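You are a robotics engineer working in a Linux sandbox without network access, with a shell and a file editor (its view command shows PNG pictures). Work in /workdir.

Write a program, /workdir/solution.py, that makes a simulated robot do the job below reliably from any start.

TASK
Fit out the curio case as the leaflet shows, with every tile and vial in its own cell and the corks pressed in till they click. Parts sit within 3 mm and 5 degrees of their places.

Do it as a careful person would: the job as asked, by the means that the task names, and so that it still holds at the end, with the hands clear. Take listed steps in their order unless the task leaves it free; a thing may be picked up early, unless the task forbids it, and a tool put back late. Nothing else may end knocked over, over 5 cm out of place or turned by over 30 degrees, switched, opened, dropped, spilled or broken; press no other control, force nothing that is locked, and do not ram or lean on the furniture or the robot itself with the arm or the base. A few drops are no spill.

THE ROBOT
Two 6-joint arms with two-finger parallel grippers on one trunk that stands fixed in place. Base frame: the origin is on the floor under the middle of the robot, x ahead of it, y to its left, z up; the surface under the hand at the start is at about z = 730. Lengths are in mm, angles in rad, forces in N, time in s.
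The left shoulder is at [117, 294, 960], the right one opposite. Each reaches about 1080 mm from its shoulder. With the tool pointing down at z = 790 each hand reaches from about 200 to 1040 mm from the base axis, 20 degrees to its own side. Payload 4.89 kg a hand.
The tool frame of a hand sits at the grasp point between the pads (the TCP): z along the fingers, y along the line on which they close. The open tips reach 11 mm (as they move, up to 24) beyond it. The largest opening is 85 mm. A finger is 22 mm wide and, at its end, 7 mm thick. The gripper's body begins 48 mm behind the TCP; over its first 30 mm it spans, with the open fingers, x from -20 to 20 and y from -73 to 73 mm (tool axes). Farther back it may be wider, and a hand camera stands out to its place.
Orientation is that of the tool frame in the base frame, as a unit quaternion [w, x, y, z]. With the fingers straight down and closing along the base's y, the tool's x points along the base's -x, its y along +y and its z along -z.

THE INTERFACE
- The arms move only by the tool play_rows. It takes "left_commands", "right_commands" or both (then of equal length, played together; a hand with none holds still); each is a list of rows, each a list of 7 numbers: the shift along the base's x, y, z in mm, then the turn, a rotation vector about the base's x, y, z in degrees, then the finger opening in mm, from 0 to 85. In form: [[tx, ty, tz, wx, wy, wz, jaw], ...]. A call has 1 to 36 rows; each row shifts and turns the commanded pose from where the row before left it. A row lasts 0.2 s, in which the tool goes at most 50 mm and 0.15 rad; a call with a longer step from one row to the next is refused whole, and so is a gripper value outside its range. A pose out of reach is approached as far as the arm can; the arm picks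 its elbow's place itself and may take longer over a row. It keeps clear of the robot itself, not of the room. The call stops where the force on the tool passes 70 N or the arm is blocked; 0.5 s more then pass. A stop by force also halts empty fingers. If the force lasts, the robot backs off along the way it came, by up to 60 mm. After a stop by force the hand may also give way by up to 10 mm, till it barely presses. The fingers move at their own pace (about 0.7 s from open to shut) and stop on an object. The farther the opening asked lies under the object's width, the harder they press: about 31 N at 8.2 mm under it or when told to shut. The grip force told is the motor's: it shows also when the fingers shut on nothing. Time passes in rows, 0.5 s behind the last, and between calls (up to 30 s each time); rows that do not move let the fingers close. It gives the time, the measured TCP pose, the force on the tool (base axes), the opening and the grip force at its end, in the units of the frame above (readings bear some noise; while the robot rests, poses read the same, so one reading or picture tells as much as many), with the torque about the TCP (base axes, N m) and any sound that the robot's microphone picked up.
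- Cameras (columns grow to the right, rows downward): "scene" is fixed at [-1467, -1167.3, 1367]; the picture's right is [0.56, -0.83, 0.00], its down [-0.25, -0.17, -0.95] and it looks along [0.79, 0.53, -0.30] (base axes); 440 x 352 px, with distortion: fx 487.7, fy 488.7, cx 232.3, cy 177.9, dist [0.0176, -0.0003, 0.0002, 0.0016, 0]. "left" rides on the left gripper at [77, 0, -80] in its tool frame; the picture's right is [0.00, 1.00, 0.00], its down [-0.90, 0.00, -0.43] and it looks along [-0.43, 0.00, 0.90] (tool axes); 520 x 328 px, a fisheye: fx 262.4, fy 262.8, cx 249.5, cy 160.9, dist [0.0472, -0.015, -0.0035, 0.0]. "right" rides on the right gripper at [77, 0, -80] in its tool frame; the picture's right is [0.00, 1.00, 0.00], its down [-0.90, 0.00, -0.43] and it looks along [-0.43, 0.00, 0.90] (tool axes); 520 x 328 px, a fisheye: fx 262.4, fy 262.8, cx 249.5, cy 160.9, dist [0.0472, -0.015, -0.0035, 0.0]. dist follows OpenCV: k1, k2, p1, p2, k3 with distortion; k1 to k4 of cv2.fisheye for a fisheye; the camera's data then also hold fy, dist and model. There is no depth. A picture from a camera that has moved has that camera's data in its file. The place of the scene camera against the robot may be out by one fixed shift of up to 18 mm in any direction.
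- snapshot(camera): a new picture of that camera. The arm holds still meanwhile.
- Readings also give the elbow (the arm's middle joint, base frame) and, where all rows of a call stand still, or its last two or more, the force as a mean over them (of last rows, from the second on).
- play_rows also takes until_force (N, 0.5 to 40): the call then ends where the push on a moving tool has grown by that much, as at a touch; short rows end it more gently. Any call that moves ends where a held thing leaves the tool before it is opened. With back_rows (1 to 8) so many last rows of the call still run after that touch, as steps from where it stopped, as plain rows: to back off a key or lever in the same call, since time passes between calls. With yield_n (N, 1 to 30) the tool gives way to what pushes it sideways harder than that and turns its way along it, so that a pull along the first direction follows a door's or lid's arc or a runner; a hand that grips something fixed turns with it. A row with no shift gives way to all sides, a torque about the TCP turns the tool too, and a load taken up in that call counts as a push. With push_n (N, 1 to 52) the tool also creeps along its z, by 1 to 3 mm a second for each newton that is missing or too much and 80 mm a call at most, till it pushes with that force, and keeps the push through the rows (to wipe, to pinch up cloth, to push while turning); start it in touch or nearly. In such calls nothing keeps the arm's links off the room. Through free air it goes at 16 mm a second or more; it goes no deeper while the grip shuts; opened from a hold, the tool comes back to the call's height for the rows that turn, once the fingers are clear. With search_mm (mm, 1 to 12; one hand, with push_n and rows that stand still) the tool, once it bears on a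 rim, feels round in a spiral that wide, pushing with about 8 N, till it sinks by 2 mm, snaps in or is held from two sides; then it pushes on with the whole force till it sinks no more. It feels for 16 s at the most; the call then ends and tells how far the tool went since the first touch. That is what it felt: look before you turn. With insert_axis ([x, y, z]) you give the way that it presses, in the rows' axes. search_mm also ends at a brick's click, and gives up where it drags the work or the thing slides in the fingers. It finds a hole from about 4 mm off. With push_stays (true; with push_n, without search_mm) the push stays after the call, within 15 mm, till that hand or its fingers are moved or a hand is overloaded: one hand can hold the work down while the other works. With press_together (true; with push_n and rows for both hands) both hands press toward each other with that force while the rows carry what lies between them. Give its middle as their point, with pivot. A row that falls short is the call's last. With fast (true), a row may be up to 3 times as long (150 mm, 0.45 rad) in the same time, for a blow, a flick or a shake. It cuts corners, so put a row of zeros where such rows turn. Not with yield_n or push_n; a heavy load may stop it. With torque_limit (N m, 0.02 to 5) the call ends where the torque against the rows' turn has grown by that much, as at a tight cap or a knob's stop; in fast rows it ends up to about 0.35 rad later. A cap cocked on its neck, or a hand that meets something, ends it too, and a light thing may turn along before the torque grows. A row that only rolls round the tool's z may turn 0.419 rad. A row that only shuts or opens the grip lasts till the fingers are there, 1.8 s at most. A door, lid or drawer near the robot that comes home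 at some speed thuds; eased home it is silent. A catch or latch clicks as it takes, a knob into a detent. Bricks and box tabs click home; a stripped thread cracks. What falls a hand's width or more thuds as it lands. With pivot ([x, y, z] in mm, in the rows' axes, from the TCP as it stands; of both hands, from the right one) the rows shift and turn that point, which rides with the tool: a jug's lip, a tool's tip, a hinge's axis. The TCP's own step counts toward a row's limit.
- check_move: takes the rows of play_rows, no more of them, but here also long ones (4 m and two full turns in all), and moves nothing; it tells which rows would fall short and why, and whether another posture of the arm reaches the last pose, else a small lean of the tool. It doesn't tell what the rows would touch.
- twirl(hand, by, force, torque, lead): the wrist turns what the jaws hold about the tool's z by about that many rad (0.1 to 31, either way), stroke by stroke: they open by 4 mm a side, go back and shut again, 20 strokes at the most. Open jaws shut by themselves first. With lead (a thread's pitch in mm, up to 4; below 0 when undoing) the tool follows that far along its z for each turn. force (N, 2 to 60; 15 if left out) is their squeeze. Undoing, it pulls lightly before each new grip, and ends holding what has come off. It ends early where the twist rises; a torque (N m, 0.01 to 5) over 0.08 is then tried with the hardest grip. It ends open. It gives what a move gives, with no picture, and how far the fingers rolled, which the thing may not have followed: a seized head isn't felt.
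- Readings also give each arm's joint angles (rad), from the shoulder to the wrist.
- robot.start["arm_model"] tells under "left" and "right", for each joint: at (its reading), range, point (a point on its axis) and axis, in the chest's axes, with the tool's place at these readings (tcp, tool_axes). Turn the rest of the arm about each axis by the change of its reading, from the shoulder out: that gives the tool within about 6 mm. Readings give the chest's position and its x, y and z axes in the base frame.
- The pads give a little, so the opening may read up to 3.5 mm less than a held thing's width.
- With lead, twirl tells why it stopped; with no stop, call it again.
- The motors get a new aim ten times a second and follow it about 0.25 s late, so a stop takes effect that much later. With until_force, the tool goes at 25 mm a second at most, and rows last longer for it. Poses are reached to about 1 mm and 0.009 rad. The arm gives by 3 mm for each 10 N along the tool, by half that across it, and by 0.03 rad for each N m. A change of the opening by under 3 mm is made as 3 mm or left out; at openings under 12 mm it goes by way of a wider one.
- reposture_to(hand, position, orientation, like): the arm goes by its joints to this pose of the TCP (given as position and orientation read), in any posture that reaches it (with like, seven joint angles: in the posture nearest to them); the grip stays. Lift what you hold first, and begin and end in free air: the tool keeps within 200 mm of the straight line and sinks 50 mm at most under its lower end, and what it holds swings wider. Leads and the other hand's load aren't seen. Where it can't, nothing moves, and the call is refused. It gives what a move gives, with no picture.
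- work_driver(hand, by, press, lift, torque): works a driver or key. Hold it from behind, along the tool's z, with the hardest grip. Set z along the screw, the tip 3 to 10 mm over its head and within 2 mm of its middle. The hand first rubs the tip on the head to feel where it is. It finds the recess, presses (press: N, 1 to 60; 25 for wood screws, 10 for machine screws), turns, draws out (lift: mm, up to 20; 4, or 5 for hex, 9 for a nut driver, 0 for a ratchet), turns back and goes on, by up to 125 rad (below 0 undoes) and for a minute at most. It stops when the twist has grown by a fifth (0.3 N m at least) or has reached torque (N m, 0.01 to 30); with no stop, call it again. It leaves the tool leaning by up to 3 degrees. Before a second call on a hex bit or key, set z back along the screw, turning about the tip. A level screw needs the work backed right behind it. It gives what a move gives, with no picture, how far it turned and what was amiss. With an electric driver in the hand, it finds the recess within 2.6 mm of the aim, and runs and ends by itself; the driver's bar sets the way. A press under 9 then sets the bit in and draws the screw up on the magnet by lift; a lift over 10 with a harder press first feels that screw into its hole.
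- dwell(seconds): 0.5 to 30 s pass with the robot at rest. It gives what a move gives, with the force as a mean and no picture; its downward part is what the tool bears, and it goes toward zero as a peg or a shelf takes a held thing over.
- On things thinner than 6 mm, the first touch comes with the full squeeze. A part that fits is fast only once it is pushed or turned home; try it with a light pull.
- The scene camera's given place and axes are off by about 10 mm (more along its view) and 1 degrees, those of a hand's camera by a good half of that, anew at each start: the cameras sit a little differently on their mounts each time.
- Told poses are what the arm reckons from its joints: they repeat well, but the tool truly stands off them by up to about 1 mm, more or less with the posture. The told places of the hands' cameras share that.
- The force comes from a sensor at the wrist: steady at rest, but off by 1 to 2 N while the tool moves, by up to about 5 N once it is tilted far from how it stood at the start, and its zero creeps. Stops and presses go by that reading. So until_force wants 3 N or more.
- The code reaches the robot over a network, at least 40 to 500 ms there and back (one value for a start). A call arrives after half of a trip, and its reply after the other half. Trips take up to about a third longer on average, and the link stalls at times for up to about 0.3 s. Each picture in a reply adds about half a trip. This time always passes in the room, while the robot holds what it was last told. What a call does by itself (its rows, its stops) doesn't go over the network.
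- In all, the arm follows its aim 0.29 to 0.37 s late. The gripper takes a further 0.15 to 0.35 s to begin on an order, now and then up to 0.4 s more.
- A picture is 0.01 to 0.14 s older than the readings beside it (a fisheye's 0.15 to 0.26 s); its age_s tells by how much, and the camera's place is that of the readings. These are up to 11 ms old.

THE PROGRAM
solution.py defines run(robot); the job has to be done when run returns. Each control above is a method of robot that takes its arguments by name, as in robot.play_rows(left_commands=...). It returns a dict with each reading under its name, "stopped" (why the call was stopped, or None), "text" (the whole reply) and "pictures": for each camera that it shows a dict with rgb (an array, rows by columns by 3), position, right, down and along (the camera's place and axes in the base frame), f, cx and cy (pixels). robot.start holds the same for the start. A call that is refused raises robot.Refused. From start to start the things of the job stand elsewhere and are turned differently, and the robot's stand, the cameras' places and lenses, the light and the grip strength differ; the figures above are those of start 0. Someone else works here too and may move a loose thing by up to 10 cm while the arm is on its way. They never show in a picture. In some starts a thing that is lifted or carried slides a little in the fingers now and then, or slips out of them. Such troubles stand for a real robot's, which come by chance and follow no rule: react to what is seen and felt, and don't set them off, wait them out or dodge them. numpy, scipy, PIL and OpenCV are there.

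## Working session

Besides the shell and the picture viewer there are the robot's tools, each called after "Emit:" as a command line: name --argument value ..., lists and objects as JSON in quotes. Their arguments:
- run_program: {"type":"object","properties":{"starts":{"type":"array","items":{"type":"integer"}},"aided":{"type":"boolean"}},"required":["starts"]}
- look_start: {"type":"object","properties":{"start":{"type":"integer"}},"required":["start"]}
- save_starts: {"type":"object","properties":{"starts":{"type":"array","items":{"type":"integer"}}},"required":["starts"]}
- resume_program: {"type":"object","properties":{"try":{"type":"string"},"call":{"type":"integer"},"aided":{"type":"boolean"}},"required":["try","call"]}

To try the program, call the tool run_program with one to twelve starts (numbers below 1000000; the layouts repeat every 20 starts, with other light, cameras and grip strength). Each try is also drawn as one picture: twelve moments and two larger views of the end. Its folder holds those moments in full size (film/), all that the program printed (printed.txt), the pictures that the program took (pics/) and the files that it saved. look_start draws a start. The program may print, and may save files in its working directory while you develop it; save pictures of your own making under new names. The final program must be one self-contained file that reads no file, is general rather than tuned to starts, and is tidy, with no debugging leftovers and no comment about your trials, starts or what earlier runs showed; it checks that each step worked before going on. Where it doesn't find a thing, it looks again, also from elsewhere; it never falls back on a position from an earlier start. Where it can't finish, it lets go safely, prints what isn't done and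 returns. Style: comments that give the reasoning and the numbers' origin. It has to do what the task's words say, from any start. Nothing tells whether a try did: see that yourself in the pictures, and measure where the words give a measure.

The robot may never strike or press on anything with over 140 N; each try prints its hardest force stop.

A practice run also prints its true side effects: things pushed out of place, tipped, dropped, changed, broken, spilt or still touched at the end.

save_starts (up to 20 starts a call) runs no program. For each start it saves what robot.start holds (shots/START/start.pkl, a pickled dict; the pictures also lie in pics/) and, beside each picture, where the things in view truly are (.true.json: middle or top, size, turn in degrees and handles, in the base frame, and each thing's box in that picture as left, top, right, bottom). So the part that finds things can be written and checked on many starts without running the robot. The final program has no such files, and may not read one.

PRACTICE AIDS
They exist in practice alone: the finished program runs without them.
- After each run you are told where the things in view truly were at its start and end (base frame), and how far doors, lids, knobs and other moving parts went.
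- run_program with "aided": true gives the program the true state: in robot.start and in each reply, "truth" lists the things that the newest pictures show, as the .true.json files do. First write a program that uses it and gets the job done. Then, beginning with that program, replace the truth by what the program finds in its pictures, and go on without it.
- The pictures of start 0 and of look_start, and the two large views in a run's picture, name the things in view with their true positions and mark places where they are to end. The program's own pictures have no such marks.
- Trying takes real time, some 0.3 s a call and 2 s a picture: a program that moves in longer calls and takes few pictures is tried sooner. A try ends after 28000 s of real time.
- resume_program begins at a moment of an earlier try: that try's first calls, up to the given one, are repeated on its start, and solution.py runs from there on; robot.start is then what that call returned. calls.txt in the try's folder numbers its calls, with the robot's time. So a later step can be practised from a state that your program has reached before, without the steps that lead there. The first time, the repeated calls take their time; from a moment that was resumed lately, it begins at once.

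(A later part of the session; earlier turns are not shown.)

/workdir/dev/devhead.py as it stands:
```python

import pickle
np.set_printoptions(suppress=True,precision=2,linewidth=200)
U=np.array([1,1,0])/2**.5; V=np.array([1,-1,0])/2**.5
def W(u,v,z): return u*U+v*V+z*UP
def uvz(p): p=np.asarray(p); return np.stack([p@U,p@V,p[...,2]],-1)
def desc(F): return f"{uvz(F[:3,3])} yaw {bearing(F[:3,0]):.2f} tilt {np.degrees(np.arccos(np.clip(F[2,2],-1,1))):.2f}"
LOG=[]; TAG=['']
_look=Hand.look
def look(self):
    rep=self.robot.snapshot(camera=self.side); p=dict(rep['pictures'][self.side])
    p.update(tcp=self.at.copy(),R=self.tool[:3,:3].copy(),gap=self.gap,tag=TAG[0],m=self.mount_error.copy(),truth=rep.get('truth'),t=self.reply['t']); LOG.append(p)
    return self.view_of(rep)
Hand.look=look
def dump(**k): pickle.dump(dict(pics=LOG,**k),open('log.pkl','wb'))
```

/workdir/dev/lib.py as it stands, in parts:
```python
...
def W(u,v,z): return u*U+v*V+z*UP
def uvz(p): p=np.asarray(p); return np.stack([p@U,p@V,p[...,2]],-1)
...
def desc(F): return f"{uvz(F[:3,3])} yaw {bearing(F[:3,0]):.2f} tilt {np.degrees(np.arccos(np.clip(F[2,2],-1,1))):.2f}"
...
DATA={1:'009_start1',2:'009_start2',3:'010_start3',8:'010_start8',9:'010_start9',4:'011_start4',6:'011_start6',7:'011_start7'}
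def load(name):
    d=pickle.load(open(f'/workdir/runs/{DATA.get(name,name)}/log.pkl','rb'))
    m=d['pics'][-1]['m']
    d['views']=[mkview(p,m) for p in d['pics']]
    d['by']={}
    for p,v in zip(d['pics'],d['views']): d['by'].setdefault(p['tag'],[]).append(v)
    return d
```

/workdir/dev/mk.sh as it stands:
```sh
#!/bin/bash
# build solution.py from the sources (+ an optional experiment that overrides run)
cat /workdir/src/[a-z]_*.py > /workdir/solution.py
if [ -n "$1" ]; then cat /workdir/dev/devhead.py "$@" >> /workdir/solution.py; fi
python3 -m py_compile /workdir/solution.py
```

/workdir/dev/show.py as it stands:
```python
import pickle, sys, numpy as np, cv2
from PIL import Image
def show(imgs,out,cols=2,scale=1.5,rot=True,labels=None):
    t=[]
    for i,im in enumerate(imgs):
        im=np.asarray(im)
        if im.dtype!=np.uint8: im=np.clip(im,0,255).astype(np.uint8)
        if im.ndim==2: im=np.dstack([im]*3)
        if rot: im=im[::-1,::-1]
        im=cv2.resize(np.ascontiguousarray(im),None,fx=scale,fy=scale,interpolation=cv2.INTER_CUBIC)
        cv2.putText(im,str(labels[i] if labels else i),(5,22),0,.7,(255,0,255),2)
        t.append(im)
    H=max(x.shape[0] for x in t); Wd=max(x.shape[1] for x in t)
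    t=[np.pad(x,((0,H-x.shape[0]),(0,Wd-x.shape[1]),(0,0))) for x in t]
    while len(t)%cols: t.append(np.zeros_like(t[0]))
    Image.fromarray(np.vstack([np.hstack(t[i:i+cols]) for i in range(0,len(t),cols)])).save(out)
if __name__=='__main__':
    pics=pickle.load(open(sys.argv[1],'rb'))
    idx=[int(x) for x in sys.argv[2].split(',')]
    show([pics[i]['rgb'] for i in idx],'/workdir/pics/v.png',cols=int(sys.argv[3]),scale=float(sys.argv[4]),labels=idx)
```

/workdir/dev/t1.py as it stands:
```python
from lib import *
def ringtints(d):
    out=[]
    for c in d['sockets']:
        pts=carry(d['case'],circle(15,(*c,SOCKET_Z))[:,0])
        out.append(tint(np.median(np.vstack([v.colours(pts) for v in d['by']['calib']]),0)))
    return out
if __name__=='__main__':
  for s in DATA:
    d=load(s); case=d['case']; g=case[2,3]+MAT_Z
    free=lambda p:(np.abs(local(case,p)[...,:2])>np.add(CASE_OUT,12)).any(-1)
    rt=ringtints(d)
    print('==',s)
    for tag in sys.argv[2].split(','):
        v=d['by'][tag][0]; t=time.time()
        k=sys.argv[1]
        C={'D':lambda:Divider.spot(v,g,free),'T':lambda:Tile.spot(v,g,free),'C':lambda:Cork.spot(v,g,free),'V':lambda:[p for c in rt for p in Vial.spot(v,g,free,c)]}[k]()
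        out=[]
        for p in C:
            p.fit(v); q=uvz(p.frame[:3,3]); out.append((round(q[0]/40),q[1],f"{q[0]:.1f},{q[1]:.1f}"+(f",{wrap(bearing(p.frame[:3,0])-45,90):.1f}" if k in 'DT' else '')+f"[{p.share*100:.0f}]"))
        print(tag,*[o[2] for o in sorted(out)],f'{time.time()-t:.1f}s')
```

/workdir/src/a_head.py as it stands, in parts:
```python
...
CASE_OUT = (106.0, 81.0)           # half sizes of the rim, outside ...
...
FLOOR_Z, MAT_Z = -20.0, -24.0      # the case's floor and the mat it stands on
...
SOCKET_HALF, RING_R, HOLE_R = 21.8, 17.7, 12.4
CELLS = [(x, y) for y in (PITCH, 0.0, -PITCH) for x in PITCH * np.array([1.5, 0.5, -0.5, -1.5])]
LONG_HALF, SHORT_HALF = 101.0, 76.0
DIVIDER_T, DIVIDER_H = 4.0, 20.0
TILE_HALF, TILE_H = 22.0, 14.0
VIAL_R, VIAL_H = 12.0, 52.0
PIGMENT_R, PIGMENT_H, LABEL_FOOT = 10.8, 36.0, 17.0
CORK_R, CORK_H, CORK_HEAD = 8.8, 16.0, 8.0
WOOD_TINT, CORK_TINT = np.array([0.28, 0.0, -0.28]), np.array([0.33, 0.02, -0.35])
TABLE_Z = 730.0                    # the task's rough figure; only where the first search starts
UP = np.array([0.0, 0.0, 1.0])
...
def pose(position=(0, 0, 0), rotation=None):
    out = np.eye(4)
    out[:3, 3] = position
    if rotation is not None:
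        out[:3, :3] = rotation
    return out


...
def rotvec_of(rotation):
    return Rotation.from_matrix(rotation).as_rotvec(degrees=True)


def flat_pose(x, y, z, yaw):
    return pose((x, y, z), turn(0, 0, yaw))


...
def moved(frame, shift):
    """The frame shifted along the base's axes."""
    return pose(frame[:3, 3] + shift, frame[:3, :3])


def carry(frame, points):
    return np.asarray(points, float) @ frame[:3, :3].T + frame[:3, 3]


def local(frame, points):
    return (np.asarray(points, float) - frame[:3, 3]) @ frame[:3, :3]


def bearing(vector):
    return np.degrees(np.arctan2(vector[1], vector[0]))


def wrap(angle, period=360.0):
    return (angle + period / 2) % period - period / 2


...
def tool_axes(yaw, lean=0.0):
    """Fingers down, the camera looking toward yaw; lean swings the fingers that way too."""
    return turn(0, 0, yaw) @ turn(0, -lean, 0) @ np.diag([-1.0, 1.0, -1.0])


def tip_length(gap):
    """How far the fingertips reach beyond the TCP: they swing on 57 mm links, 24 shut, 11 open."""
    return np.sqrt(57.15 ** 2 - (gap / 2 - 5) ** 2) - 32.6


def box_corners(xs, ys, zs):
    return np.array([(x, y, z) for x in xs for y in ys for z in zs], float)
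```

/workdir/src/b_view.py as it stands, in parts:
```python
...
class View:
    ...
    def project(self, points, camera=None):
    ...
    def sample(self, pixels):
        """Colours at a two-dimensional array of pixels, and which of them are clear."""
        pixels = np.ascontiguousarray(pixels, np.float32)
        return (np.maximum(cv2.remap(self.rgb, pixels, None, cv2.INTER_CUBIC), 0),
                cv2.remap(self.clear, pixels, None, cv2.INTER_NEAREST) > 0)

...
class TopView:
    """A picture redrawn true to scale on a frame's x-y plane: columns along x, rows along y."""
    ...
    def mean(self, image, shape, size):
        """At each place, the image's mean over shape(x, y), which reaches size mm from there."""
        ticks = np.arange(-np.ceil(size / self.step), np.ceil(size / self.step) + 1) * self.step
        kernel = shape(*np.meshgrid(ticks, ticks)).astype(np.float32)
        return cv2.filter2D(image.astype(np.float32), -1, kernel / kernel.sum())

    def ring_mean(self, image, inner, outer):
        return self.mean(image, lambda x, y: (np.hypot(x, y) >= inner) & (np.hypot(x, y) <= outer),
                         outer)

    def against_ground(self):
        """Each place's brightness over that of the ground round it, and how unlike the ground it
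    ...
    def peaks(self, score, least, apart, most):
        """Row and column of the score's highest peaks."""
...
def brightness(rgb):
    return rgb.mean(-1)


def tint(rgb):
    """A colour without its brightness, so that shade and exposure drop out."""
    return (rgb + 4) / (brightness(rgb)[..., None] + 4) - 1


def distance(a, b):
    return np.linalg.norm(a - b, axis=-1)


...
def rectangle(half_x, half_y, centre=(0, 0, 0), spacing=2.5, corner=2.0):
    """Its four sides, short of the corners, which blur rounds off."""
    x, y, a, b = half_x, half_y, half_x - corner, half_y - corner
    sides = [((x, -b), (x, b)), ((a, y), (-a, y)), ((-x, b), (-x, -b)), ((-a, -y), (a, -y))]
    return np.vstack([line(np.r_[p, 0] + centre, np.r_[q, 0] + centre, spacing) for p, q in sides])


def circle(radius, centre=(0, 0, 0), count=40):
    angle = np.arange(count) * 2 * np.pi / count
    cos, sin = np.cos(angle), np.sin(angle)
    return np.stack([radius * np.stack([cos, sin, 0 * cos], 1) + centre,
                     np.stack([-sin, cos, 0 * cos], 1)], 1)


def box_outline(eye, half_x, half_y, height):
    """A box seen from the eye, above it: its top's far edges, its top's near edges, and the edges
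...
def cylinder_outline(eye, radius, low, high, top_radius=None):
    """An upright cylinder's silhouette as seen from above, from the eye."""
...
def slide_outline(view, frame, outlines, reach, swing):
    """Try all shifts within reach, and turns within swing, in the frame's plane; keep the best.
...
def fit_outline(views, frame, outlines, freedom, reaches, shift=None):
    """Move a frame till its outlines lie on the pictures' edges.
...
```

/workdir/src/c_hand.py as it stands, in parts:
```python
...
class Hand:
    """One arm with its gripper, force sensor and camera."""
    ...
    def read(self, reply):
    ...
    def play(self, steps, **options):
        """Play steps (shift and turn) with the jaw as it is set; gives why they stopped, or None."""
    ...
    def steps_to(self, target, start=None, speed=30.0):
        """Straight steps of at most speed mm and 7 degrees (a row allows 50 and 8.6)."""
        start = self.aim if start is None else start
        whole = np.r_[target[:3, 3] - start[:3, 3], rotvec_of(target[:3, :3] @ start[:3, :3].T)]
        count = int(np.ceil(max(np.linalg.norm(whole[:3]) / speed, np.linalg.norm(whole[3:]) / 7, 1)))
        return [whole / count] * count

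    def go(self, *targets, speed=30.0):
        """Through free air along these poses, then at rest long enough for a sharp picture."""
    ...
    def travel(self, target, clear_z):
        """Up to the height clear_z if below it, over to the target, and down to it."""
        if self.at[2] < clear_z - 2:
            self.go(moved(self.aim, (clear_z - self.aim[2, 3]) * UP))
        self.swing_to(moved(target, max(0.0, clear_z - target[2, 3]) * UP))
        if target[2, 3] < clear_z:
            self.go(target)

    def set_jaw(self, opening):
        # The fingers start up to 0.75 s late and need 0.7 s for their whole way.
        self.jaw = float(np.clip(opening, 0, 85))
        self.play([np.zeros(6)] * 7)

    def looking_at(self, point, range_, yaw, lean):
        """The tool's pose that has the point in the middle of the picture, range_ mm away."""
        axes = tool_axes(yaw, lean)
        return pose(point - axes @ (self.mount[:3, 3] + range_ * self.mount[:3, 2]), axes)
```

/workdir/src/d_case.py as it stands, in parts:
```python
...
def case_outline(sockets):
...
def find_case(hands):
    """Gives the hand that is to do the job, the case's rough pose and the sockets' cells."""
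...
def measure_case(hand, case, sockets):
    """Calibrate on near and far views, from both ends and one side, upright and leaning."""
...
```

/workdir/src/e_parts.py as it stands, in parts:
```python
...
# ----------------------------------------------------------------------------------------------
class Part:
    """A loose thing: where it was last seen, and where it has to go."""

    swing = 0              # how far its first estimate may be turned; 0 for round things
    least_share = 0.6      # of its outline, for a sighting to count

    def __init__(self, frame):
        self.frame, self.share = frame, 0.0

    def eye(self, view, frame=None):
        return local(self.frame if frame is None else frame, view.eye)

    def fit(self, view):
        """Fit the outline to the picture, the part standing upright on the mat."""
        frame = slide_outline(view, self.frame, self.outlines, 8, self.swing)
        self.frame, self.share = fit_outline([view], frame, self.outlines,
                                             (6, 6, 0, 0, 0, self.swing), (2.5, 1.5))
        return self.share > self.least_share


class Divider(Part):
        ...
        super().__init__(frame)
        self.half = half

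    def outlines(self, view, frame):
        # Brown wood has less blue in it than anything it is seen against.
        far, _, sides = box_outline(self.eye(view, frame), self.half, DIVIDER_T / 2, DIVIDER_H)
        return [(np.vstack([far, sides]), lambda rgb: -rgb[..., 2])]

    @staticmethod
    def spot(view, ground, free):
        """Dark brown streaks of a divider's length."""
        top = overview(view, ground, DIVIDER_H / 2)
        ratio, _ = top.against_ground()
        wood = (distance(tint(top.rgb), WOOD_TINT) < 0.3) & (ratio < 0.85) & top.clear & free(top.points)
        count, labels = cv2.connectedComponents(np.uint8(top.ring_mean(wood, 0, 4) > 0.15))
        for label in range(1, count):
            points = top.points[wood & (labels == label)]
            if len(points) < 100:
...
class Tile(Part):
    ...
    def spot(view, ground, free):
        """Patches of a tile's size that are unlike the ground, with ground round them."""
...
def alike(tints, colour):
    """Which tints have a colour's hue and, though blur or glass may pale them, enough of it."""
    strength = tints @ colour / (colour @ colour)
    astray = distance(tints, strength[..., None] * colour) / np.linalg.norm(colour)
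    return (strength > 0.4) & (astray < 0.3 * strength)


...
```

View /workdir/pics/v.png

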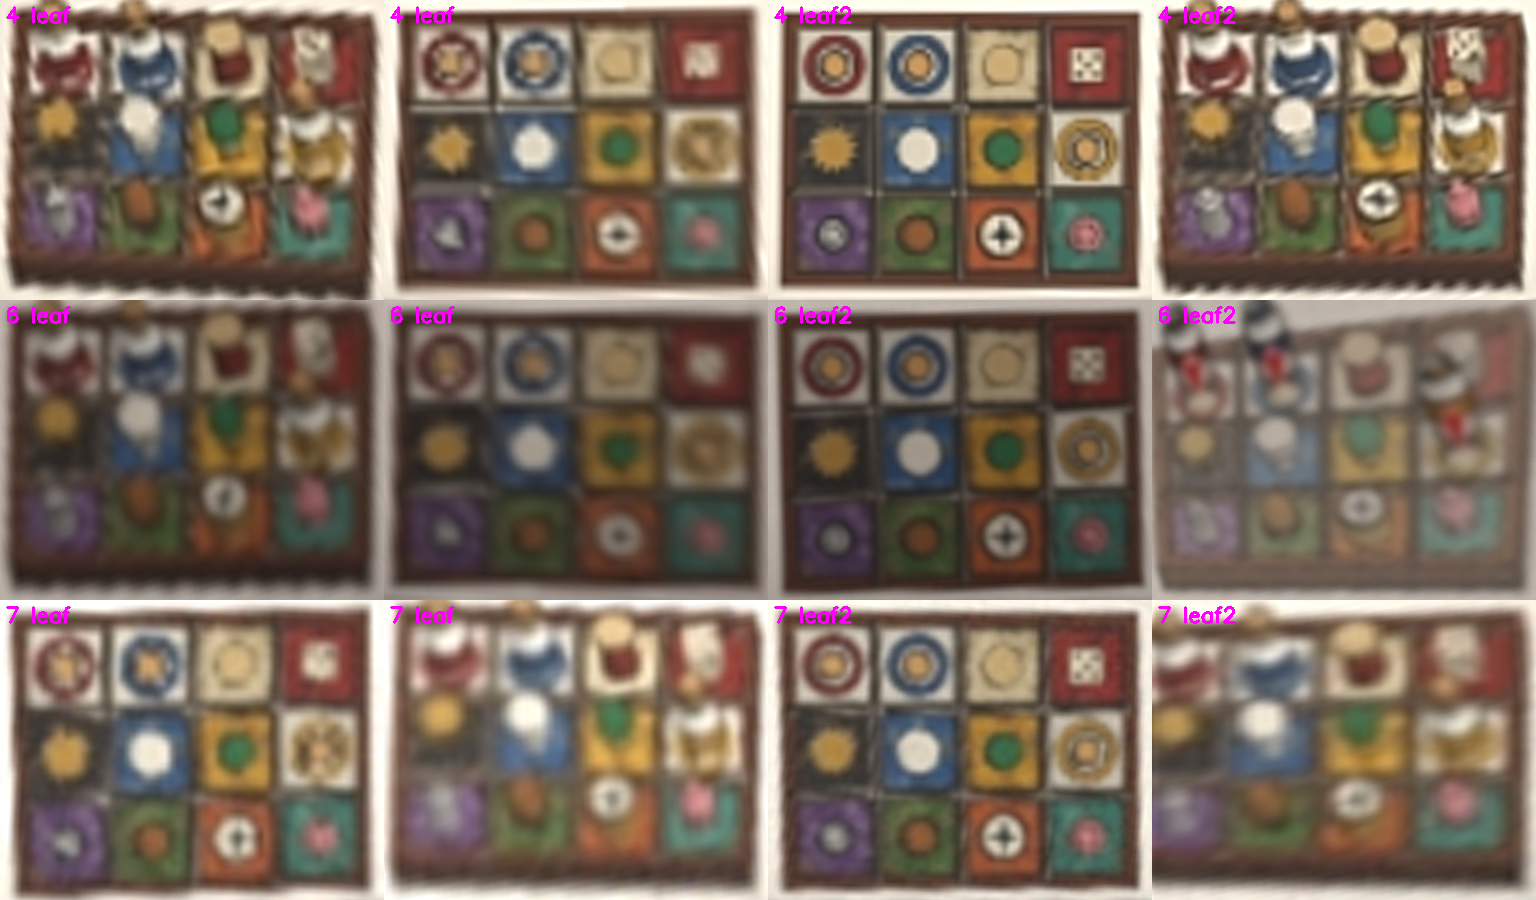

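```bash
cd /workdir; cat > src/f_leaflet.py <<'E'
# ----------------------------------------------------------------------------------------------
# The leaflet, whose picture "from above" tells which tile goes where
# ----------------------------------------------------------------------------------------------
class Plan:
    """A four-cornered picture on the leaflet, read as if it showed the case from above."""

    def __init__(self, view, corners):
        rays = view.rays(corners)
        # Turn the list so that it begins with the bottom edge, from left to right.
        height = rays @ view.camera[2, :3]
        rays = np.roll(rays, -np.argmin(height + np.roll(height, -1)), 0)
        x, y = CASE_OUT
        self.view = view
        self.warp = cv2.getPerspectiveTransform(np.float32([(-x, -y), (x, -y), (x, y), (-x, y)]),
                                                np.float32(rays[:, :2] / rays[:, 2:]))
        # The bottom edge is level and of known length, which fixes its place in the room.
        ends = rays[:2] @ view.camera[:3, :3].T
        ends /= np.abs(ends[:, 2:])
        ends = view.eye + ends * 2 * x * PLAN_SCALE / distance(*ends)
        self.frame = flat_pose(*ends.mean(0), bearing(ends[1] - ends[0]))
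        # Seen from straight above, a cell looks the same upside down; seen aslant, it does not.
        grid = box_corners(np.arange(-18, 19, 2), np.arange(-18, 19, 2), (0,))
        cells = np.array([self.colours(cell, grid) for cell in CELLS])
        self.symmetry = 1 - np.abs(cells - cells[:, ::-1]).sum() \
            / np.abs(cells - cells.mean(1, keepdims=True)).sum()

    def colours(self, cell, points):
        rays = np.c_[points[:, :2] + cell, np.ones(len(points))] @ self.warp.T
        return self.view.sample(self.view.project(rays, np.eye(4))[None])[0][0]

    def looks(self, cell):
        return np.array([np.median(self.colours(cell, points), axis=0) for points in (TILE_FACE, KNOB_FACE)])

    def socket_match(self, cells, colours):
        """From -1 to 1: how well the hues of rings in these cells agree with the sockets'."""
        ring = circle((RING_R + HOLE_R) / 2)[:, 0]
        corners = box_corners((-18, 18), (-18, 18), (0,))
        hues = np.array([tint(self.colours(cell, ring).mean(0)) - tint(self.colours(cell, corners).mean(0))
                         for cell in cells])
        return np.min((hues * colours).sum(1) / np.linalg.norm(colours, axis=1)
                      / np.maximum(np.linalg.norm(hues, axis=1), 0.08))


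def spot_plan(view):
    """The picture on white paper that is most like a plan of the case, or None."""
    paper = cv2.morphologyEx(cv2.blur(view.rgb.min(-1), (3, 3)), cv2.MORPH_CLOSE, np.ones((151, 151)))
    plans = []
    for level in (0.55, 0.7):
        ink = cv2.morphologyEx(np.uint8(brightness(view.rgb) < level * paper), cv2.MORPH_CLOSE, np.ones((3, 3)))
        for contour in cv2.findContours(ink, cv2.RETR_LIST, cv2.CHAIN_APPROX_NONE)[0]:
            hull = cv2.convexHull(contour, clockwise=True)
            corners = cv2.approxPolyDP(hull, 0.04 * cv2.arcLength(hull, True), True)[:, 0]
            if len(corners) == 4 and cv2.contourArea(contour) > max(900, 0.85 * cv2.contourArea(hull)) \
                    and view.clear[contour[:, 0, 1], contour[:, 0, 0]].all():
                plans.append(Plan(view, corners))
    return max((plan for plan in plans if plan.symmetry > 0.2), key=lambda plan: plan.symmetry, default=None)


def traits(looks):
    """Numbers to compare a set of tiles by, from the colours of their faces and knobs. Brightness
    counts only against the rest of the set, since print and paint are not lit alike."""
    level = np.log(brightness(np.array(looks)) + 4)
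    both = np.concatenate([tint(np.array(looks)), 0.4 * (level - level.mean(0))[..., None]], -1)
    return (both * [[1.0], [0.6]]).reshape(len(looks), -1)


E
python3 - <<'E'
s=open('/workdir/src/a_head.py').read()
s=s.replace("TABLE_Z = 730.0 ","PLAN_SCALE = 0.445                 # of the leaflet's picture from above\nTABLE_Z = 730.0 ")
open('/workdir/src/a_head.py','w').write(s)
s=open('/workdir/src/e_parts.py').read()
s=s.replace('''class Part:''','''TILE_FACE = rectangle(18, 18)[:, 0]              # where a tile shows its own colour ...
KNOB_FACE = circle(5, count=16)[:, 0]            # ... and where that of its knob


class Part:''')
s=s.replace('''    @staticmethod
    def behind_knob''','''    def note_looks(self, view):
        """The colours of face and knob, scaled so that the mat beside the tile has brightness 100."""
        face = TILE_FACE + TILE_H * UP
        face = face[~self.behind_knob(self.eye(view), face)]
        colours = [view.colours(carry(self.frame, points))
                   for points in (face, KNOB_FACE + (TILE_H + 18) * UP, circle(40)[:, 0])]
        if min(map(len, colours)) < 8:
            return False
        face, knob, mat = (np.median(found, axis=0) for found in colours)
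        self.looks = np.array([face, knob]) * 100 / brightness(mat)
        return True

    @staticmethod
    def behind_knob''')
open('/workdir/src/e_parts.py','w').write(s)
E
cd dev; cat > t4.py <<'E'
from t1 import *
for s in DATA:
    d=load(s); rt=np.array(ringtints(d)); case=d['case']; g=case[2,3]+MAT_Z
    free=lambda p:(np.abs(local(case,p)[...,:2])>np.add(CASE_OUT,12)).any(-1)
    v=d['by']['wideL'][0]; T=[t for t in Tile.spot(v,g,free) if t.fit(v) and uvz(t.frame[:3,3])[1]<900 and t.note_looks(v)]
    for tag in ('leaf','leaf2'):
        p=spot_plan(d['by'][tag][0])
        if p is None: print(s,tag,None); continue
        S=np.array(d['sockets']); m=[p.socket_match(k*S,rt) for k in (1,-1)]
        S=S*(1 if m[0]>m[1] else -1)
        cells=[c for c in CELLS if distance(S,c).min()>1]
        cost=distance(traits([p.looks(c) for c in cells])[:,None],traits([t.looks for t in T])[None])
        r,c=linear_sum_assignment(cost); c2=cost.copy(); c2[r,c]=9
        print(s,tag,f'sym {p.symmetry:.2f}',np.array(m),desc(p.frame)[:-10],len(T),'worst',cost[r,c].max().round(2),'margin',(c2.min(1)[r]-cost[r,c]).min().round(2),''.join(f"{int((uvz(T[k].frame[:3,3])[0]-425)//80)*3+int((uvz(T[k].frame[:3,3])[1]-660)//85)}" for k in c))
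E
python3 t4.py
```

```text
1 leaf sym 0.29 [ 1.   -0.58] [ 187.35 1010.55  723.86] yaw -147.88 9 worst 0.22 margin 0.07 260735184
1 leaf2 sym 0.36 [ 1.   -0.81] [ 197.3  1005.68  733.43] yaw -149.79 9 worst 0.18 margin 0.09 260735184
2 leaf sym 0.24 [ 1.   -0.36] [ 256.75 1016.54  725.85] yaw -137.95 8 worst 0.25 margin 0.05 26073514
2 leaf2 sym 0.30 [ 1.   -0.61] [ 264.89 1014.53  729.69] yaw -136.82 8 worst 0.2 margin 0.07 26073514
3 leaf sym 0.33 [ 1.   -0.31] [ 213.35 1008.25  723.84] yaw -132.55 9 worst 0.28 margin 0.03 260735184
3 leaf2 sym 0.42 [ 1.   -0.34] [ 222.86 1003.14  733.04] yaw -133.52 9 worst 0.21 margin 0.09 260735184
8 leaf None
8 leaf2 sym 0.39 [ 1.   -0.73] [ 178.8  1007.64  730.75] yaw -143.05 9 worst 0.17 margin 0.07 260735184
9 leaf sym 0.23 [ 1.   -0.45] [  54.11 1037.79  721.19] yaw -127.57 9 worst 0.33 margin -0.04 260735184
9 leaf2 sym 0.34 [ 1.   -0.31] [  66.52 1028.2   733.95] yaw -126.12 9 worst 0.22 margin 0.08 260735184
4 leaf sym 0.26 [ 1.   -0.38] [ 107.61 1017.07  722.13] yaw -136.42 9 worst 0.28 margin 0.02 260735184
4 leaf2 sym 0.45 [ 1. -1.] [ 117.55 1009.99  731.72] yaw -135.20 9 worst 0.2 margin 0.05 260735184
6 leaf None
6 leaf2 sym 0.34 [ 1.   -0.59] [126.5  977.79 731.37] yaw -136.22 9 worst 0.19 margin 0.11 260735184
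7 leaf None
7 leaf2 sym 0.31 [ 1.   -0.33] [ 281.91 1005.27  735.39] yaw -131.43 9 worst 0.22 margin 0.08 260735184
```

```bash
cd /workdir; python3 - <<'E'
s=open('src/f_leaflet.py').read()
s=s.replace('''    def __init__(self, view, corners):
        rays = view.rays(corners)
''','''    def __init__(self, view, corners, contour):
        # With the lens's bend taken out the sides are straight; sharp corners are where they meet.
        corners, contour = view.rays(corners), view.rays(contour)
        sides = np.cross(corners, np.roll(corners, -1, 0))
        nearest = np.abs(contour @ (sides / np.linalg.norm(sides, axis=1)[:, None]).T).argmin(1)
        sides = np.array([np.linalg.svd(contour[nearest == i][2:-2], full_matrices=False)[2][-1]
                          for i in range(4)])
        rays = np.cross(np.roll(sides, 1, 0), sides)
        rays /= np.linalg.norm(rays, axis=1, keepdims=True) * np.sign(rays[:, 2:])
''').replace("plans.append(Plan(view, corners))","plans.append(Plan(view, corners, contour[:, 0]))")
s=s.replace("if plan.symmetry > 0.2)","if plan.symmetry > -1)")
open('src/f_leaflet.py','w').write(s)
E
cd dev; cat >> t4.py <<'E'
print(cost[:,c]); print(traits([p.looks(c) for c in cells])); print(traits([t.looks for t in T])[c])
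E
python3 t4.py
```

```text
1 leaf sym 0.41 [ 1. -1.] [ 189.14 1008.26  726.41] yaw -149.89 9 worst 0.23 margin 0.06 260735184
1 leaf2 sym 0.57 [ 1.   -0.99] [ 196.96 1004.62  733.97] yaw -149.34 9 worst 0.2 margin 0.1 260735184
2 leaf sym 0.36 [ 1.   -0.67] [ 256.9  1013.66  726.91] yaw -138.33 8 worst 0.25 margin 0.04 26073514
2 leaf2 sym 0.50 [ 1.   -0.75] [ 264.82 1012.25  732.27] yaw -137.99 8 worst 0.19 margin 0.07 26073514
3 leaf sym 0.44 [ 1.   -0.51] [ 213.4  1007.11  723.81] yaw -132.97 9 worst 0.27 margin 0.03 260735184
3 leaf2 sym 0.52 [ 1.   -0.62] [ 222.17 1001.58  734.26] yaw -132.65 9 worst 0.22 margin 0.1 260735184
8 leaf sym 0.33 [ 1.   -0.33] [ 170.28 1012.07  723.79] yaw -143.50 9 worst 0.25 margin 0.02 260735184
8 leaf2 sym 0.53 [ 1.   -0.76] [ 179.49 1005.39  733.2 ] yaw -143.68 9 worst 0.18 margin 0.07 260735184
9 leaf sym 0.46 [ 1.  -0.4] [  54.02 1037.42  721.74] yaw -127.12 9 worst 0.34 margin -0.05 260735184
9 leaf2 sym 0.47 [ 1.   -0.14] [  65.37 1031.11  731.05] yaw -127.24 9 worst 0.21 margin 0.06 260735184
4 leaf sym 0.38 [ 1.  -0.6] [ 109.8  1013.43  725.58] yaw -135.00 9 worst 0.28 margin 0.02 260735184
4 leaf2 sym 0.41 [ 1.   -0.91] [ 117.57 1010.84  730.74] yaw -135.10 9 worst 0.19 margin 0.06 260735184
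6 leaf sym 0.51 [ 1.   -0.27] [118.21 982.66 723.46] yaw -136.98 9 worst 0.29 margin 0.01 260735184
6 leaf2 sym 0.62 [ 1.   -0.72] [127.62 977.11 732.04] yaw -137.17 9 worst 0.19 margin 0.09 260735184
7 leaf sym 0.42 [ 1.   -0.22] [ 275.02 1009.47  726.58] yaw -130.22 9 worst 0.27 margin 0.04 260735184
7 leaf2 sym 0.57 [ 1.   -0.44] [ 282.12 1005.66  733.33] yaw -129.94 9 worst 0.2 margin 0.09 260735184
[[0.17 0.61 0.53 1.11 0.71 1.03 0.27 0.79 0.67]
 [0.75 0.05 0.58 0.75 0.51 0.58 0.66 0.47 0.48]
 [0.55 0.57 0.07 1.13 0.78 0.98 0.39 0.72 0.78]
 [1.09 0.54 0.99 0.2  0.54 0.31 1.07 0.72 0.34]
 [0.81 0.43 0.75 0.71 0.1  0.54 0.79 0.34 0.49]
 [1.07 0.45 0.89 0.47 0.45 0.15 1.   0.46 0.5 ]
 [0.28 0.53 0.36 1.1  0.7  0.97 0.18 0.71 0.68]
 [0.84 0.37 0.66 0.79 0.31 0.52 0.75 0.16 0.6 ]
 [0.77 0.4  0.76 0.52 0.47 0.53 0.79 0.66 0.1 ]]
[[ 0.53 -0.24 -0.29 -0.06  0.05  0.01 -0.07  0.08]
 [ 0.13  0.03 -0.16  0.22  0.13  0.03 -0.15  0.05]
 [ 0.39  0.05 -0.44  0.07 -0.13  0.18 -0.05 -0.12]
 [-0.2  -0.01  0.22 -0.01  0.03  0.01 -0.04  0.1 ]
 [ 0.06  0.   -0.07 -0.16  0.22  0.04 -0.26 -0.01]
 [-0.19  0.16  0.03 -0.01  0.17 -0.08 -0.08 -0.02]
 [ 0.48 -0.11 -0.36  0.02  0.03  0.02 -0.04  0.01]
 [ 0.05  0.15 -0.2  -0.05  0.24 -0.02 -0.21 -0.08]
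 [ 0.07 -0.15  0.09 -0.01  0.01 -0.   -0.01 -0.01]]
[[ 0.66 -0.3  -0.37 -0.09  0.02  0.01 -0.03  0.07]
 [ 0.1   0.02 -0.13  0.23  0.12  0.02 -0.13  0.03]
 [ 0.4   0.09 -0.49  0.07 -0.13  0.17 -0.04 -0.11]
 [-0.34 -0.01  0.36  0.02  0.01  0.01 -0.01  0.1 ]
 [ 0.04 -0.01 -0.02 -0.21  0.25  0.06 -0.31 -0.05]
 [-0.3   0.2   0.1   0.01  0.14 -0.08 -0.06  0.01]
 [ 0.6  -0.11 -0.49 -0.   -0.    0.   -0.    0.05]
 [ 0.03  0.22 -0.25 -0.06  0.32 -0.01 -0.3  -0.13]
 [ 0.05 -0.2   0.15  0.03  0.    0.   -0.01  0.02]]
```

```bash
cd /workdir; python3 - <<'E'
s=open('src/f_leaflet.py').read()
a=s.index('def traits')
s=s[:a]+'''def traits(looks):
    """Numbers to compare a set of tiles by, from the colours of their faces and knobs. Each tile
    counts only against the rest of its set, since print is paler than paint and lit otherwise."""
    looks = np.array(looks)
    both = np.concatenate([tint(looks), 0.4 * np.log(brightness(looks) + 4)[..., None]], -1)
    both = ((both - both.mean(0)) * [[1.0], [0.6]]).reshape(len(looks), -1)
    return both / np.sqrt((both ** 2).sum(1).mean())


'''
s=s.replace("    return max((plan for","    print([round(float(p.symmetry),2) for p in plans])\n    return max((plan for")
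open('src/f_leaflet.py','w').write(s)
E
cd dev; sed -i '$d' t4.py; python3 t4.py | cut -c1-150; sed -i '/print(\[round(float(p.symmetry/d' ../src/f_leaflet.py
```

```text
[-0.24, -0.37, 0.31, 0.02, -0.3, -0.44, -0.54, -0.45, 0.41]
1 leaf sym 0.41 [ 1. -1.] [ 189.14 1008.26  726.41] yaw -149.89 9 worst 0.28 margin 0.32 260735184
[-0.5, 0.44, -0.65, -0.51, -0.47, 0.57]
1 leaf2 sym 0.57 [ 1.   -0.99] [ 196.96 1004.62  733.97] yaw -149.34 9 worst 0.29 margin 0.33 260735184
[-0.53, 0.22, -0.55, -0.64, -0.53, -0.53, -0.49, 0.36]
2 leaf sym 0.36 [ 1.   -0.67] [ 256.9  1013.66  726.91] yaw -138.33 8 worst 0.34 margin 0.22 26073514
[-0.54, 0.37, -0.48, -0.5, 0.5]
2 leaf2 sym 0.50 [ 1.   -0.75] [ 264.82 1012.25  732.27] yaw -137.99 8 worst 0.33 margin 0.26 26073514
[-0.48, 0.22, -0.27, -0.53, -0.41, 0.44, -0.47]
3 leaf sym 0.44 [ 1.   -0.51] [ 213.4  1007.11  723.81] yaw -132.97 9 worst 0.28 margin 0.32 260735184
[-0.48, 0.46, -0.48, -0.37, -0.45, 0.52]
3 leaf2 sym 0.52 [ 1.   -0.62] [ 222.17 1001.58  734.26] yaw -132.65 9 worst 0.24 margin 0.32 260735184
[-0.23, -0.46, 0.33, -0.4, -0.52, -0.4]
8 leaf sym 0.33 [ 1.   -0.33] [ 170.28 1012.07  723.79] yaw -143.50 9 worst 0.27 margin 0.32 260735184
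[-0.5, 0.45, -0.49, -0.48, 0.53]
8 leaf2 sym 0.53 [ 1.   -0.76] [ 179.49 1005.39  733.2 ] yaw -143.68 9 worst 0.25 margin 0.33 260735184
[-0.32, 0.26, -0.47, -0.05, -0.34, -0.31, -0.63, 0.46, -0.5]
9 leaf sym 0.46 [ 1.  -0.4] [  54.02 1037.42  721.74] yaw -127.12 9 worst 0.38 margin 0.24 260735184
[0.4, -0.33, -0.57, 0.47, -0.42]
9 leaf2 sym 0.47 [ 1.   -0.14] [  65.37 1031.11  731.05] yaw -127.24 9 worst 0.26 margin 0.25 260735184
[0.24, -0.4, -0.43, 0.38, -0.41]
4 leaf sym 0.38 [ 1.  -0.6] [ 109.8  1013.43  725.58] yaw -135.00 9 worst 0.26 margin 0.3 260735184
[-0.44, 0.41, -0.55, -0.58, -0.42, 0.39]
4 leaf2 sym 0.41 [ 1.   -0.91] [ 117.57 1010.84  730.74] yaw -135.10 9 worst 0.25 margin 0.28 260735184
[-0.35, 0.29, -0.02, -0.5, -0.49, -0.43, 0.51]
6 leaf sym 0.51 [ 1.   -0.27] [118.21 982.66 723.46] yaw -136.98 9 worst 0.32 margin 0.24 260735184
[-0.54, 0.43, -0.59, -0.66, -0.5, 0.62]
6 leaf2 sym 0.62 [ 1.   -0.72] [127.62 977.11 732.04] yaw -137.17 9 worst 0.26 margin 0.29 260735184
[0.28, -0.47, -0.61, -0.08, -0.3, -0.38, -0.57, -0.54, 0.42, -0.52]
7 leaf sym 0.42 [ 1.   -0.22] [ 275.02 1009.47  726.58] yaw -130.22 9 worst 0.25 margin 0.26 260735184
[0.39, -0.55, 0.57]
7 leaf2 sym 0.57 [ 1.   -0.44] [ 282.12 1005.66  733.33] yaw -129.94 9 worst 0.25 margin 0.27 260735184
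```

```bash
cd /workdir; sed -i 's/if plan.symmetry > -1)/if plan.symmetry > 0.15)/' src/f_leaflet.py
cat > src/e_parts.py <<'E'
# ----------------------------------------------------------------------------------------------
# The parts. A part's frame lies in the middle of its foot, z up.
# ----------------------------------------------------------------------------------------------
TILE_FACE = rectangle(18, 18)[:, 0]              # where a tile shows its own colour ...
KNOB_FACE = circle(5, count=16)[:, 0]            # ... and where that of its knob


class Part:
    """A loose thing: how to know it, how to hold it, and its seat in the case's frame."""

    swing = 0              # how far a first estimate of it may be turned; 0 for round things
    period = 90            # the turn after which it is the same again
    leans = (0,)           # how far the fingers may lean when they hold it

    def __init__(self, name, seat):
        self.name, self.seat, self.frame = name, seat, None

    def fit(self, view, frame):
        """The part's frame, if it stands upright near that one, and the share of its outline seen."""
        frame = slide_outline(view, frame, self.outlines, 8, self.swing)
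        frame, share = fit_outline([view], frame, self.outlines, (6, 6, 0, 0, 0, self.swing), (2.5, 1.5))
        return frame, share * self.recognises(view, frame)

    def recognises(self, view, frame):
        return True

    def sightings(self, view, ground, free):
        """The frames of all such parts in a picture, the clearest first."""
        half = view.eye[2] - ground          # out to 45 degrees from straight down
        top = TopView(view, flat_pose(*view.eye[:2], ground + self.middle, 0), half, half, half / 220)
        found = [self.fit(view, flat_pose(*point[:2], ground, yaw))
                 for point, yaw in self.spot(top, top.clear & free(top.points))]
        return [frame for frame, share in sorted(found, key=lambda f: -f[1]) if share > self.least_share]


class Divider(Part):
    swing, period, middle, least_share = 2, 180, DIVIDER_H / 2, 0.6

    def __init__(self, name, seat, half):
        super().__init__(name, seat)
        self.half = half

    def outlines(self, view, frame):
        # Brown wood has less blue in it than anything it is seen against.
        far, _, sides = box_outline(local(frame, view.eye), self.half, DIVIDER_T / 2, DIVIDER_H)
        return [(np.vstack([far, sides]), lambda rgb: -rgb[..., 2])]

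    def spot(self, top, free):
        """Dark brown streaks of the right length; from aside the ends look up to 16 mm longer."""
        wood = (distance(tint(top.rgb), WOOD_TINT) < 0.3) & (top.against_ground()[0] < 0.85) & free
        count, labels = cv2.connectedComponents(np.uint8(top.ring_mean(wood, 0, 4) > 0.15))
        for label in range(1, count):
            points = top.points[wood & (labels == label)]
            if len(points) > 100:
                axis = np.linalg.eigh(np.cov(points.T))[1][:, -1]
                along = (points - points.mean(0)) @ axis
                if -8 < np.ptp(along) - 2 * self.half < 16:
                    yield points.mean(0) + axis * (along.max() + along.min()) / 2, bearing(axis)


class Tile(Part):
    swing, middle, least_share = 10, TILE_H / 2, 0.5

    def outlines(self, view, frame):
        # The sides are black, darker than both the top and the ground.
        eye = local(frame, view.eye)
        return [(outline[~self.behind_knob(eye, outline[:, 0])], inside) for outline, inside in
                zip(box_outline(eye, TILE_HALF, TILE_HALF, TILE_H),
                    (None, brightness, lambda rgb: -brightness(rgb)))]

    @staticmethod
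    def behind_knob(eye, points):
        """Which points the knob may hide; the knobs are up to 30 mm wide and 32 high."""
        hidden = np.zeros(len(points), bool)
        for z in TILE_H + np.arange(4, 33, 4):
            crossing = points + (eye - points) * ((z - points[:, 2]) / (eye[2] - points[:, 2]))[:, None]
            hidden |= np.hypot(crossing[:, 0], crossing[:, 1]) < 15
        return hidden

    def looks_in(self, view, frame):
        """The colours of face and knob, the ground beside the tile counting as 100; or None."""
        face = TILE_FACE + TILE_H * UP
        face = face[~self.behind_knob(local(frame, view.eye), face)]
        colours = [view.colours(carry(frame, points))
                   for points in (face, KNOB_FACE + (TILE_H + 18) * UP, circle(40)[:, 0])]
        if min(map(len, colours)) < 8:
            return None
        face, knob, ground = (np.median(found, axis=0) for found in colours)
        return np.array([face, knob]) * 100 / brightness(ground)

    def spot(self, top, free):
        """Patches of a tile's size that are unlike the ground, with ground round them."""
        _, unlike = top.against_ground()
        score = top.ring_mean(unlike, 12, TILE_HALF) - top.ring_mean(unlike, 36, 42)
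        score *= (top.ring_mean(top.clear, 0, 32) > 0.98) & free
        # A square's edges repeat every 90 degrees, so four times their bearing adds up.
        slope = cv2.Sobel(unlike, -1, 1, 0) + 1j * cv2.Sobel(unlike, -1, 0, 1)
        fourfold = np.abs(slope) * np.exp(4j * np.angle(slope))
        for at in top.peaks(score, 0.35, 40, 14):
            near = np.abs(np.hypot(top.x - top.x[at], top.y - top.y[at]) - 26) < 8
            yield top.points[at], np.angle(fourfold[near].sum(), deg=True) / 4


class Vial(Part):
    middle, least_share = (LABEL_FOOT + PIGMENT_H) / 2, 0.4

    def __init__(self, name, seat, colour):
        super().__init__(name, seat)
        self.colour = colour

    def outlines(self, view, frame):
        # The glass hardly shows; the pigment's top and the label of the same colour do.
        hue = self.colour / np.linalg.norm(self.colour)
        return [(cylinder_outline(local(frame, view.eye), VIAL_R, LABEL_FOOT, PIGMENT_H, PIGMENT_R),
                 lambda rgb: rgb @ hue)]

    def spot(self, top, free):
        return round_patches(top, alike(tint(top.rgb), self.colour) & free, VIAL_R)


class Cork(Part):
    middle, least_share = CORK_H - CORK_HEAD / 2, 0.7

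    def outlines(self, view, frame):
        return [(cylinder_outline(local(frame, view.eye), CORK_R, CORK_H - CORK_HEAD, CORK_H),
                 lambda rgb: rgb[..., 0] - rgb[..., 2])]

    def spot(self, top, free):
        return round_patches(top, alike(tint(top.rgb), CORK_TINT) & free, CORK_R)


def alike(tints, colour):
    """Which tints have a colour's hue and, though blur or glass may pale them, enough of it."""
    strength = tints @ colour / (colour @ colour)
    astray = distance(tints, strength[..., None] * colour) / np.linalg.norm(colour)
    return (strength > 0.4) & (astray < 0.3 * strength)


def round_patches(top, mask, radius):
    score = top.ring_mean(mask, 0, radius - 1) - 2 * top.ring_mean(mask, radius + 5, radius + 10)
    score *= top.ring_mean(top.clear, 0, radius + 3) > 0.97
    return [(top.points[at], 0.0) for at in top.peaks(score, 0.55, 2 * radius, 8)]


E
cat > dev/x2.py <<'E'
def st(hand,msg,case=None):
    r=hand.reply
    print(f"{msg:10s} t{r['t']:.0f} uvz{uvz(hand.at)} yaw {bearing(-hand.tool[:3,0]):.2f} F{np.array([hand.force@U,hand.force@V,hand.force[2]])} M{np.array([hand.moment@U,hand.moment@V,hand.moment[2]])} gap {hand.gap} {r['stopped']} {r.get('sound','')}")
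def run(robot):
    hands=[Hand(robot,s) for s in ('left','right')]
    case=sockets=None
    try:
        TAG[0]='find'
        hand,case,sockets=find_case(hands)
        TAG[0]='calib'
        case,views=measure_case(hand,case,sockets); print(desc(case))
        cz=case[2,3]; g=cz+MAT_Z; clear=cz+105
        free=lambda p:(np.abs(local(case,p)[...,:2])>np.add(CASE_OUT,12)).any(-1)&(p@V<940)
        parts=[Divider('l',flat_pose(0,y,FLOOR_Z,0),LONG_HALF) for y in (25,-25)]+[Divider('s',flat_pose(x,0,FLOOR_Z,90),SHORT_HALF) for x in (50,0,-50)]
        for k,part in enumerate(parts):
            TAG[0]='wide'; hand.jaw=16
            hand.travel(hand.looking_at(W(30,830,g),300,45,-15),clear); v=hand.look()
            F=part.sightings(v,g,free)[0]
            def grip(F):
                yaw=bearing(F[:3,0]); yaw=45+wrap(yaw-45,180)
                F=flat_pose(*F[:3,3],yaw)
                return F,F@pose((0,0,9+tip_length(4)),tool_axes(0))
            F,T=grip(F); TAG[0]='pre'
            hand.travel(moved(T,75*UP),clear); v=hand.look()
            F,share=part.fit(v,F); F,T=grip(F); print(k,desc(F),share)
            hand.go(moved(T,20*UP)); hand.play(hand.steps_to(T,speed=5),until_force=5); st(hand,'down')
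            hand.set_jaw(0); st(hand,'shut')
            held=np.linalg.inv(hand.tool)@F; print(held[:3,3],rotvec_of(held[:3,:3]@tool_axes(0)))
            held=pose(held[:3,3]*(1,0,1),tool_axes(0))
            hand.go(moved(hand.aim,(clear-hand.aim[2,3])*UP)); st(hand,'lifted'); TAG[0]='held'; hand.look()
            goal=case@part.seat; want=45 if part.half==LONG_HALF else -45
            goal=flat_pose(*goal[:3,3],want+wrap(bearing(goal[:3,0])-want,180))
            G=goal@np.linalg.inv(held)
            hand.travel(moved(G,26*UP),clear); st(hand,'hover'); TAG[0]='hover'; v=hand.look()
            c2,share=fit_outline([v],case,lambda *_:[(case_outline(sockets),None)],(1,1,0,0,0,.3),(2,1.2)); print('case',desc(c2),share)
            print('err',rotvec_of(hand.tool[:3,:3]@G[:3,:3].T),uvz(hand.at-G[:3,3]))
            s=hand.play(hand.steps_to(moved(G,8*UP),speed=3),until_force=3); st(hand,'descend'); 
            hand.play([np.zeros(6)]*3); st(hand,'rest')
            if s:
                hand.play([np.zeros(6)]*3,push_n=8,search_mm=2); st(hand,'search'); print(hand.reply['text'][:400])
                TAG[0]='after'; hand.look()
            hand.set_jaw(12); st(hand,'open')
            hand.go(moved(hand.aim,(clear-hand.aim[2,3])*UP)); TAG[0]='done'; hand.look()
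    finally: dump(case=case,sockets=sockets)
E
dev/mk.sh dev/x2.py
```

```text
(no output)
```

Emit:
run_program --starts '[1]'

```text
start 1: the program crashed; ended at 56 s after 26 calls; force stops 0; side effects: none; picture: runs/012_start1/film.png
truly, at the start (base frame, mm): short divider middle [554.0, -521.0, 751.0], turned -135.0 degrees; short divider middle [580.0, -547.0, 751.0], turned -135.0 degrees; short divider middle [606.0, -573.0, 751.0], turned -135.0 degrees; long divider middle [632.0, -599.0, 751.0], turned -135.0 degrees; long divider middle [659.0, -626.0, 751.0], turned -135.0 degrees; cream reel tile middle [940.0, -56.0, 762.0], turned -128.0 degrees; red die tile middle [948.0, -290.0, 758.0], turned -133.0 degrees; black cog tile middle [884.0, -113.0, 758.0], turned -138.0 degrees; blue knob tile middle [1001.0, -116.0, 762.0], turned -130.0 degrees; yellow marble tile middle [827.0, -169.0, 762.0], turned -135.0 degrees; purple thimble tile middle [944.0, -173.0, 760.0], turned -140.0 degrees; green acorn tile middle [1061.0, -176.0, 764.0], turned -132.0 degrees; orange compass tile middle [888.0, -229.0, 757.0], turned -137.0 degrees; teal bead tile middle [1004.0, -233.0, 761.0], turned -129.0 degrees; red pigment vial middle [523.0, -452.0, 767.0], turned -135.0 degrees; blue pigment vial middle [481.0, -495.0, 767.0], turned -135.0 degrees
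truly, at the end (base frame, mm): short divider middle [554.0, -521.0, 751.0], turned -135.0 degrees; short divider middle [580.0, -547.0, 751.0], turned -135.0 degrees; short divider middle [606.0, -573.0, 751.0], turned -135.0 degrees; long divider middle [632.0, -599.0, 751.0], turned -135.0 degrees; long divider middle [659.0, -626.0, 751.0], turned -135.0 degrees; cream reel tile middle [940.0, -56.0, 762.0], turned -128.0 degrees; red die tile middle [948.0, -290.0, 758.0], turned -133.0 degrees; black cog tile middle [884.0, -113.0, 758.0], turned -138.0 degrees; blue knob tile middle [1001.0, -116.0, 762.0], turned -130.0 degrees; yellow marble tile middle [827.0, -169.0, 762.0], turned -135.0 degrees; purple thimble tile middle [944.0, -173.0, 760.0], turned -140.0 degrees; green acorn tile middle [1061.0, -176.0, 764.0], turned -132.0 degrees; orange compass tile middle [888.0, -229.0, 757.0], turned -137.0 degrees; teal bead tile middle [1004.0, -233.0, 761.0], turned -129.0 degrees; red pigment vial middle [523.0, -452.0, 767.0], turned -135.0 degrees; blue pigment vial middle [481.0, -495.0, 767.0], turned -135.0 degrees
[285.75 804.81 764.23] yaw -135.04 tilt 0.00
Traceback (most recent call last):
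  File "solution.py", line 958, in run
    F=part.sightings(v,g,free)[0]
      ~~~~~~~~~~~~~~~~~~~~~~~~^^^
IndexError: list index out of range
```

```bash
cd /workdir/dev; cat > t5.py <<'E'
from lib import *
d=load('012_start1'); v=d['views'][-1]; case=d['case']; g=case[2,3]+MAT_Z
free=lambda p:(np.abs(local(case,p)[...,:2])>np.add(CASE_OUT,12)).any(-1)&(p@V<940)
half=v.eye[2]-g; top=TopView(v,flat_pose(*v.eye[:2],g+10,0),half,half,half/220)
wood = (distance(tint(top.rgb), WOOD_TINT) < 0.3) & (top.against_ground()[0] < 0.85) & free(top.points)&top.clear
show([v.rgb[::-1,::-1],top.rgb,wood*255.],'../pics/v.png',cols=3,scale=1.2,rot=False)
E
python3 t5.py
```

```text
(no output)
```

View /workdir/pics/v.png

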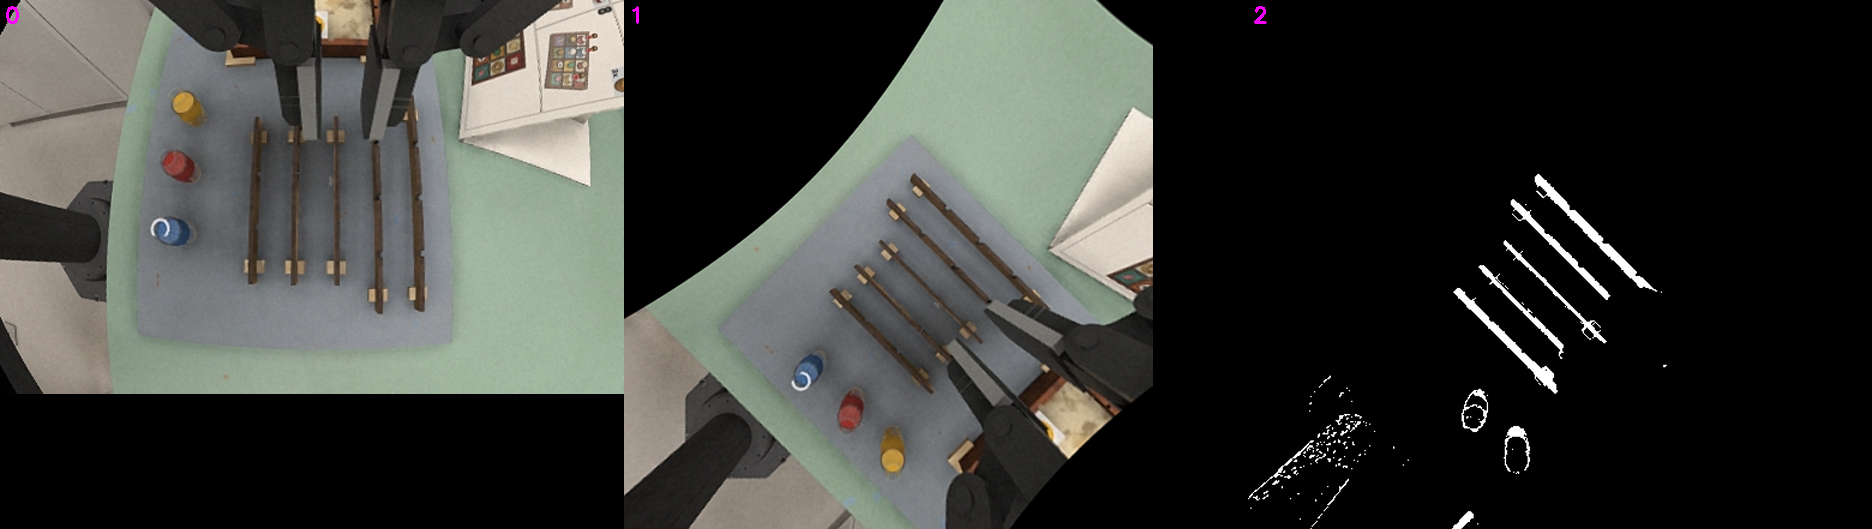

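```bash
cd /workdir; python3 - <<'E'
s=open('src/e_parts.py').read()
s=s.replace('''        for label in range(1, count):
            points = top.points[wood & (labels == label)]
            if len(points) > 100:''','''        # A long one that runs out of sight must not pass for a short one.
        cut_off = top.ring_mean(top.clear, 0, 5) < 0.99
        for label in set(range(1, count)) - set(labels[cut_off]):
            points = top.points[wood & (labels == label)]
            if len(points) > 100:''')
open('src/e_parts.py','w').write(s)
s=open('dev/x2.py').read()
s=s.replace("hand.jaw=16\n","hand.jaw=85\n").replace("hand.looking_at(W(30,830,g),300,45,-15)","hand.looking_at(W(30,880,g),300,-45,-15)").replace("TAG[0]='pre'","TAG[0]='pre'; hand.jaw=16")
open('dev/x2.py','w').write(s)
E
dev/mk.sh dev/x2.py
```

```text
(no output)
```

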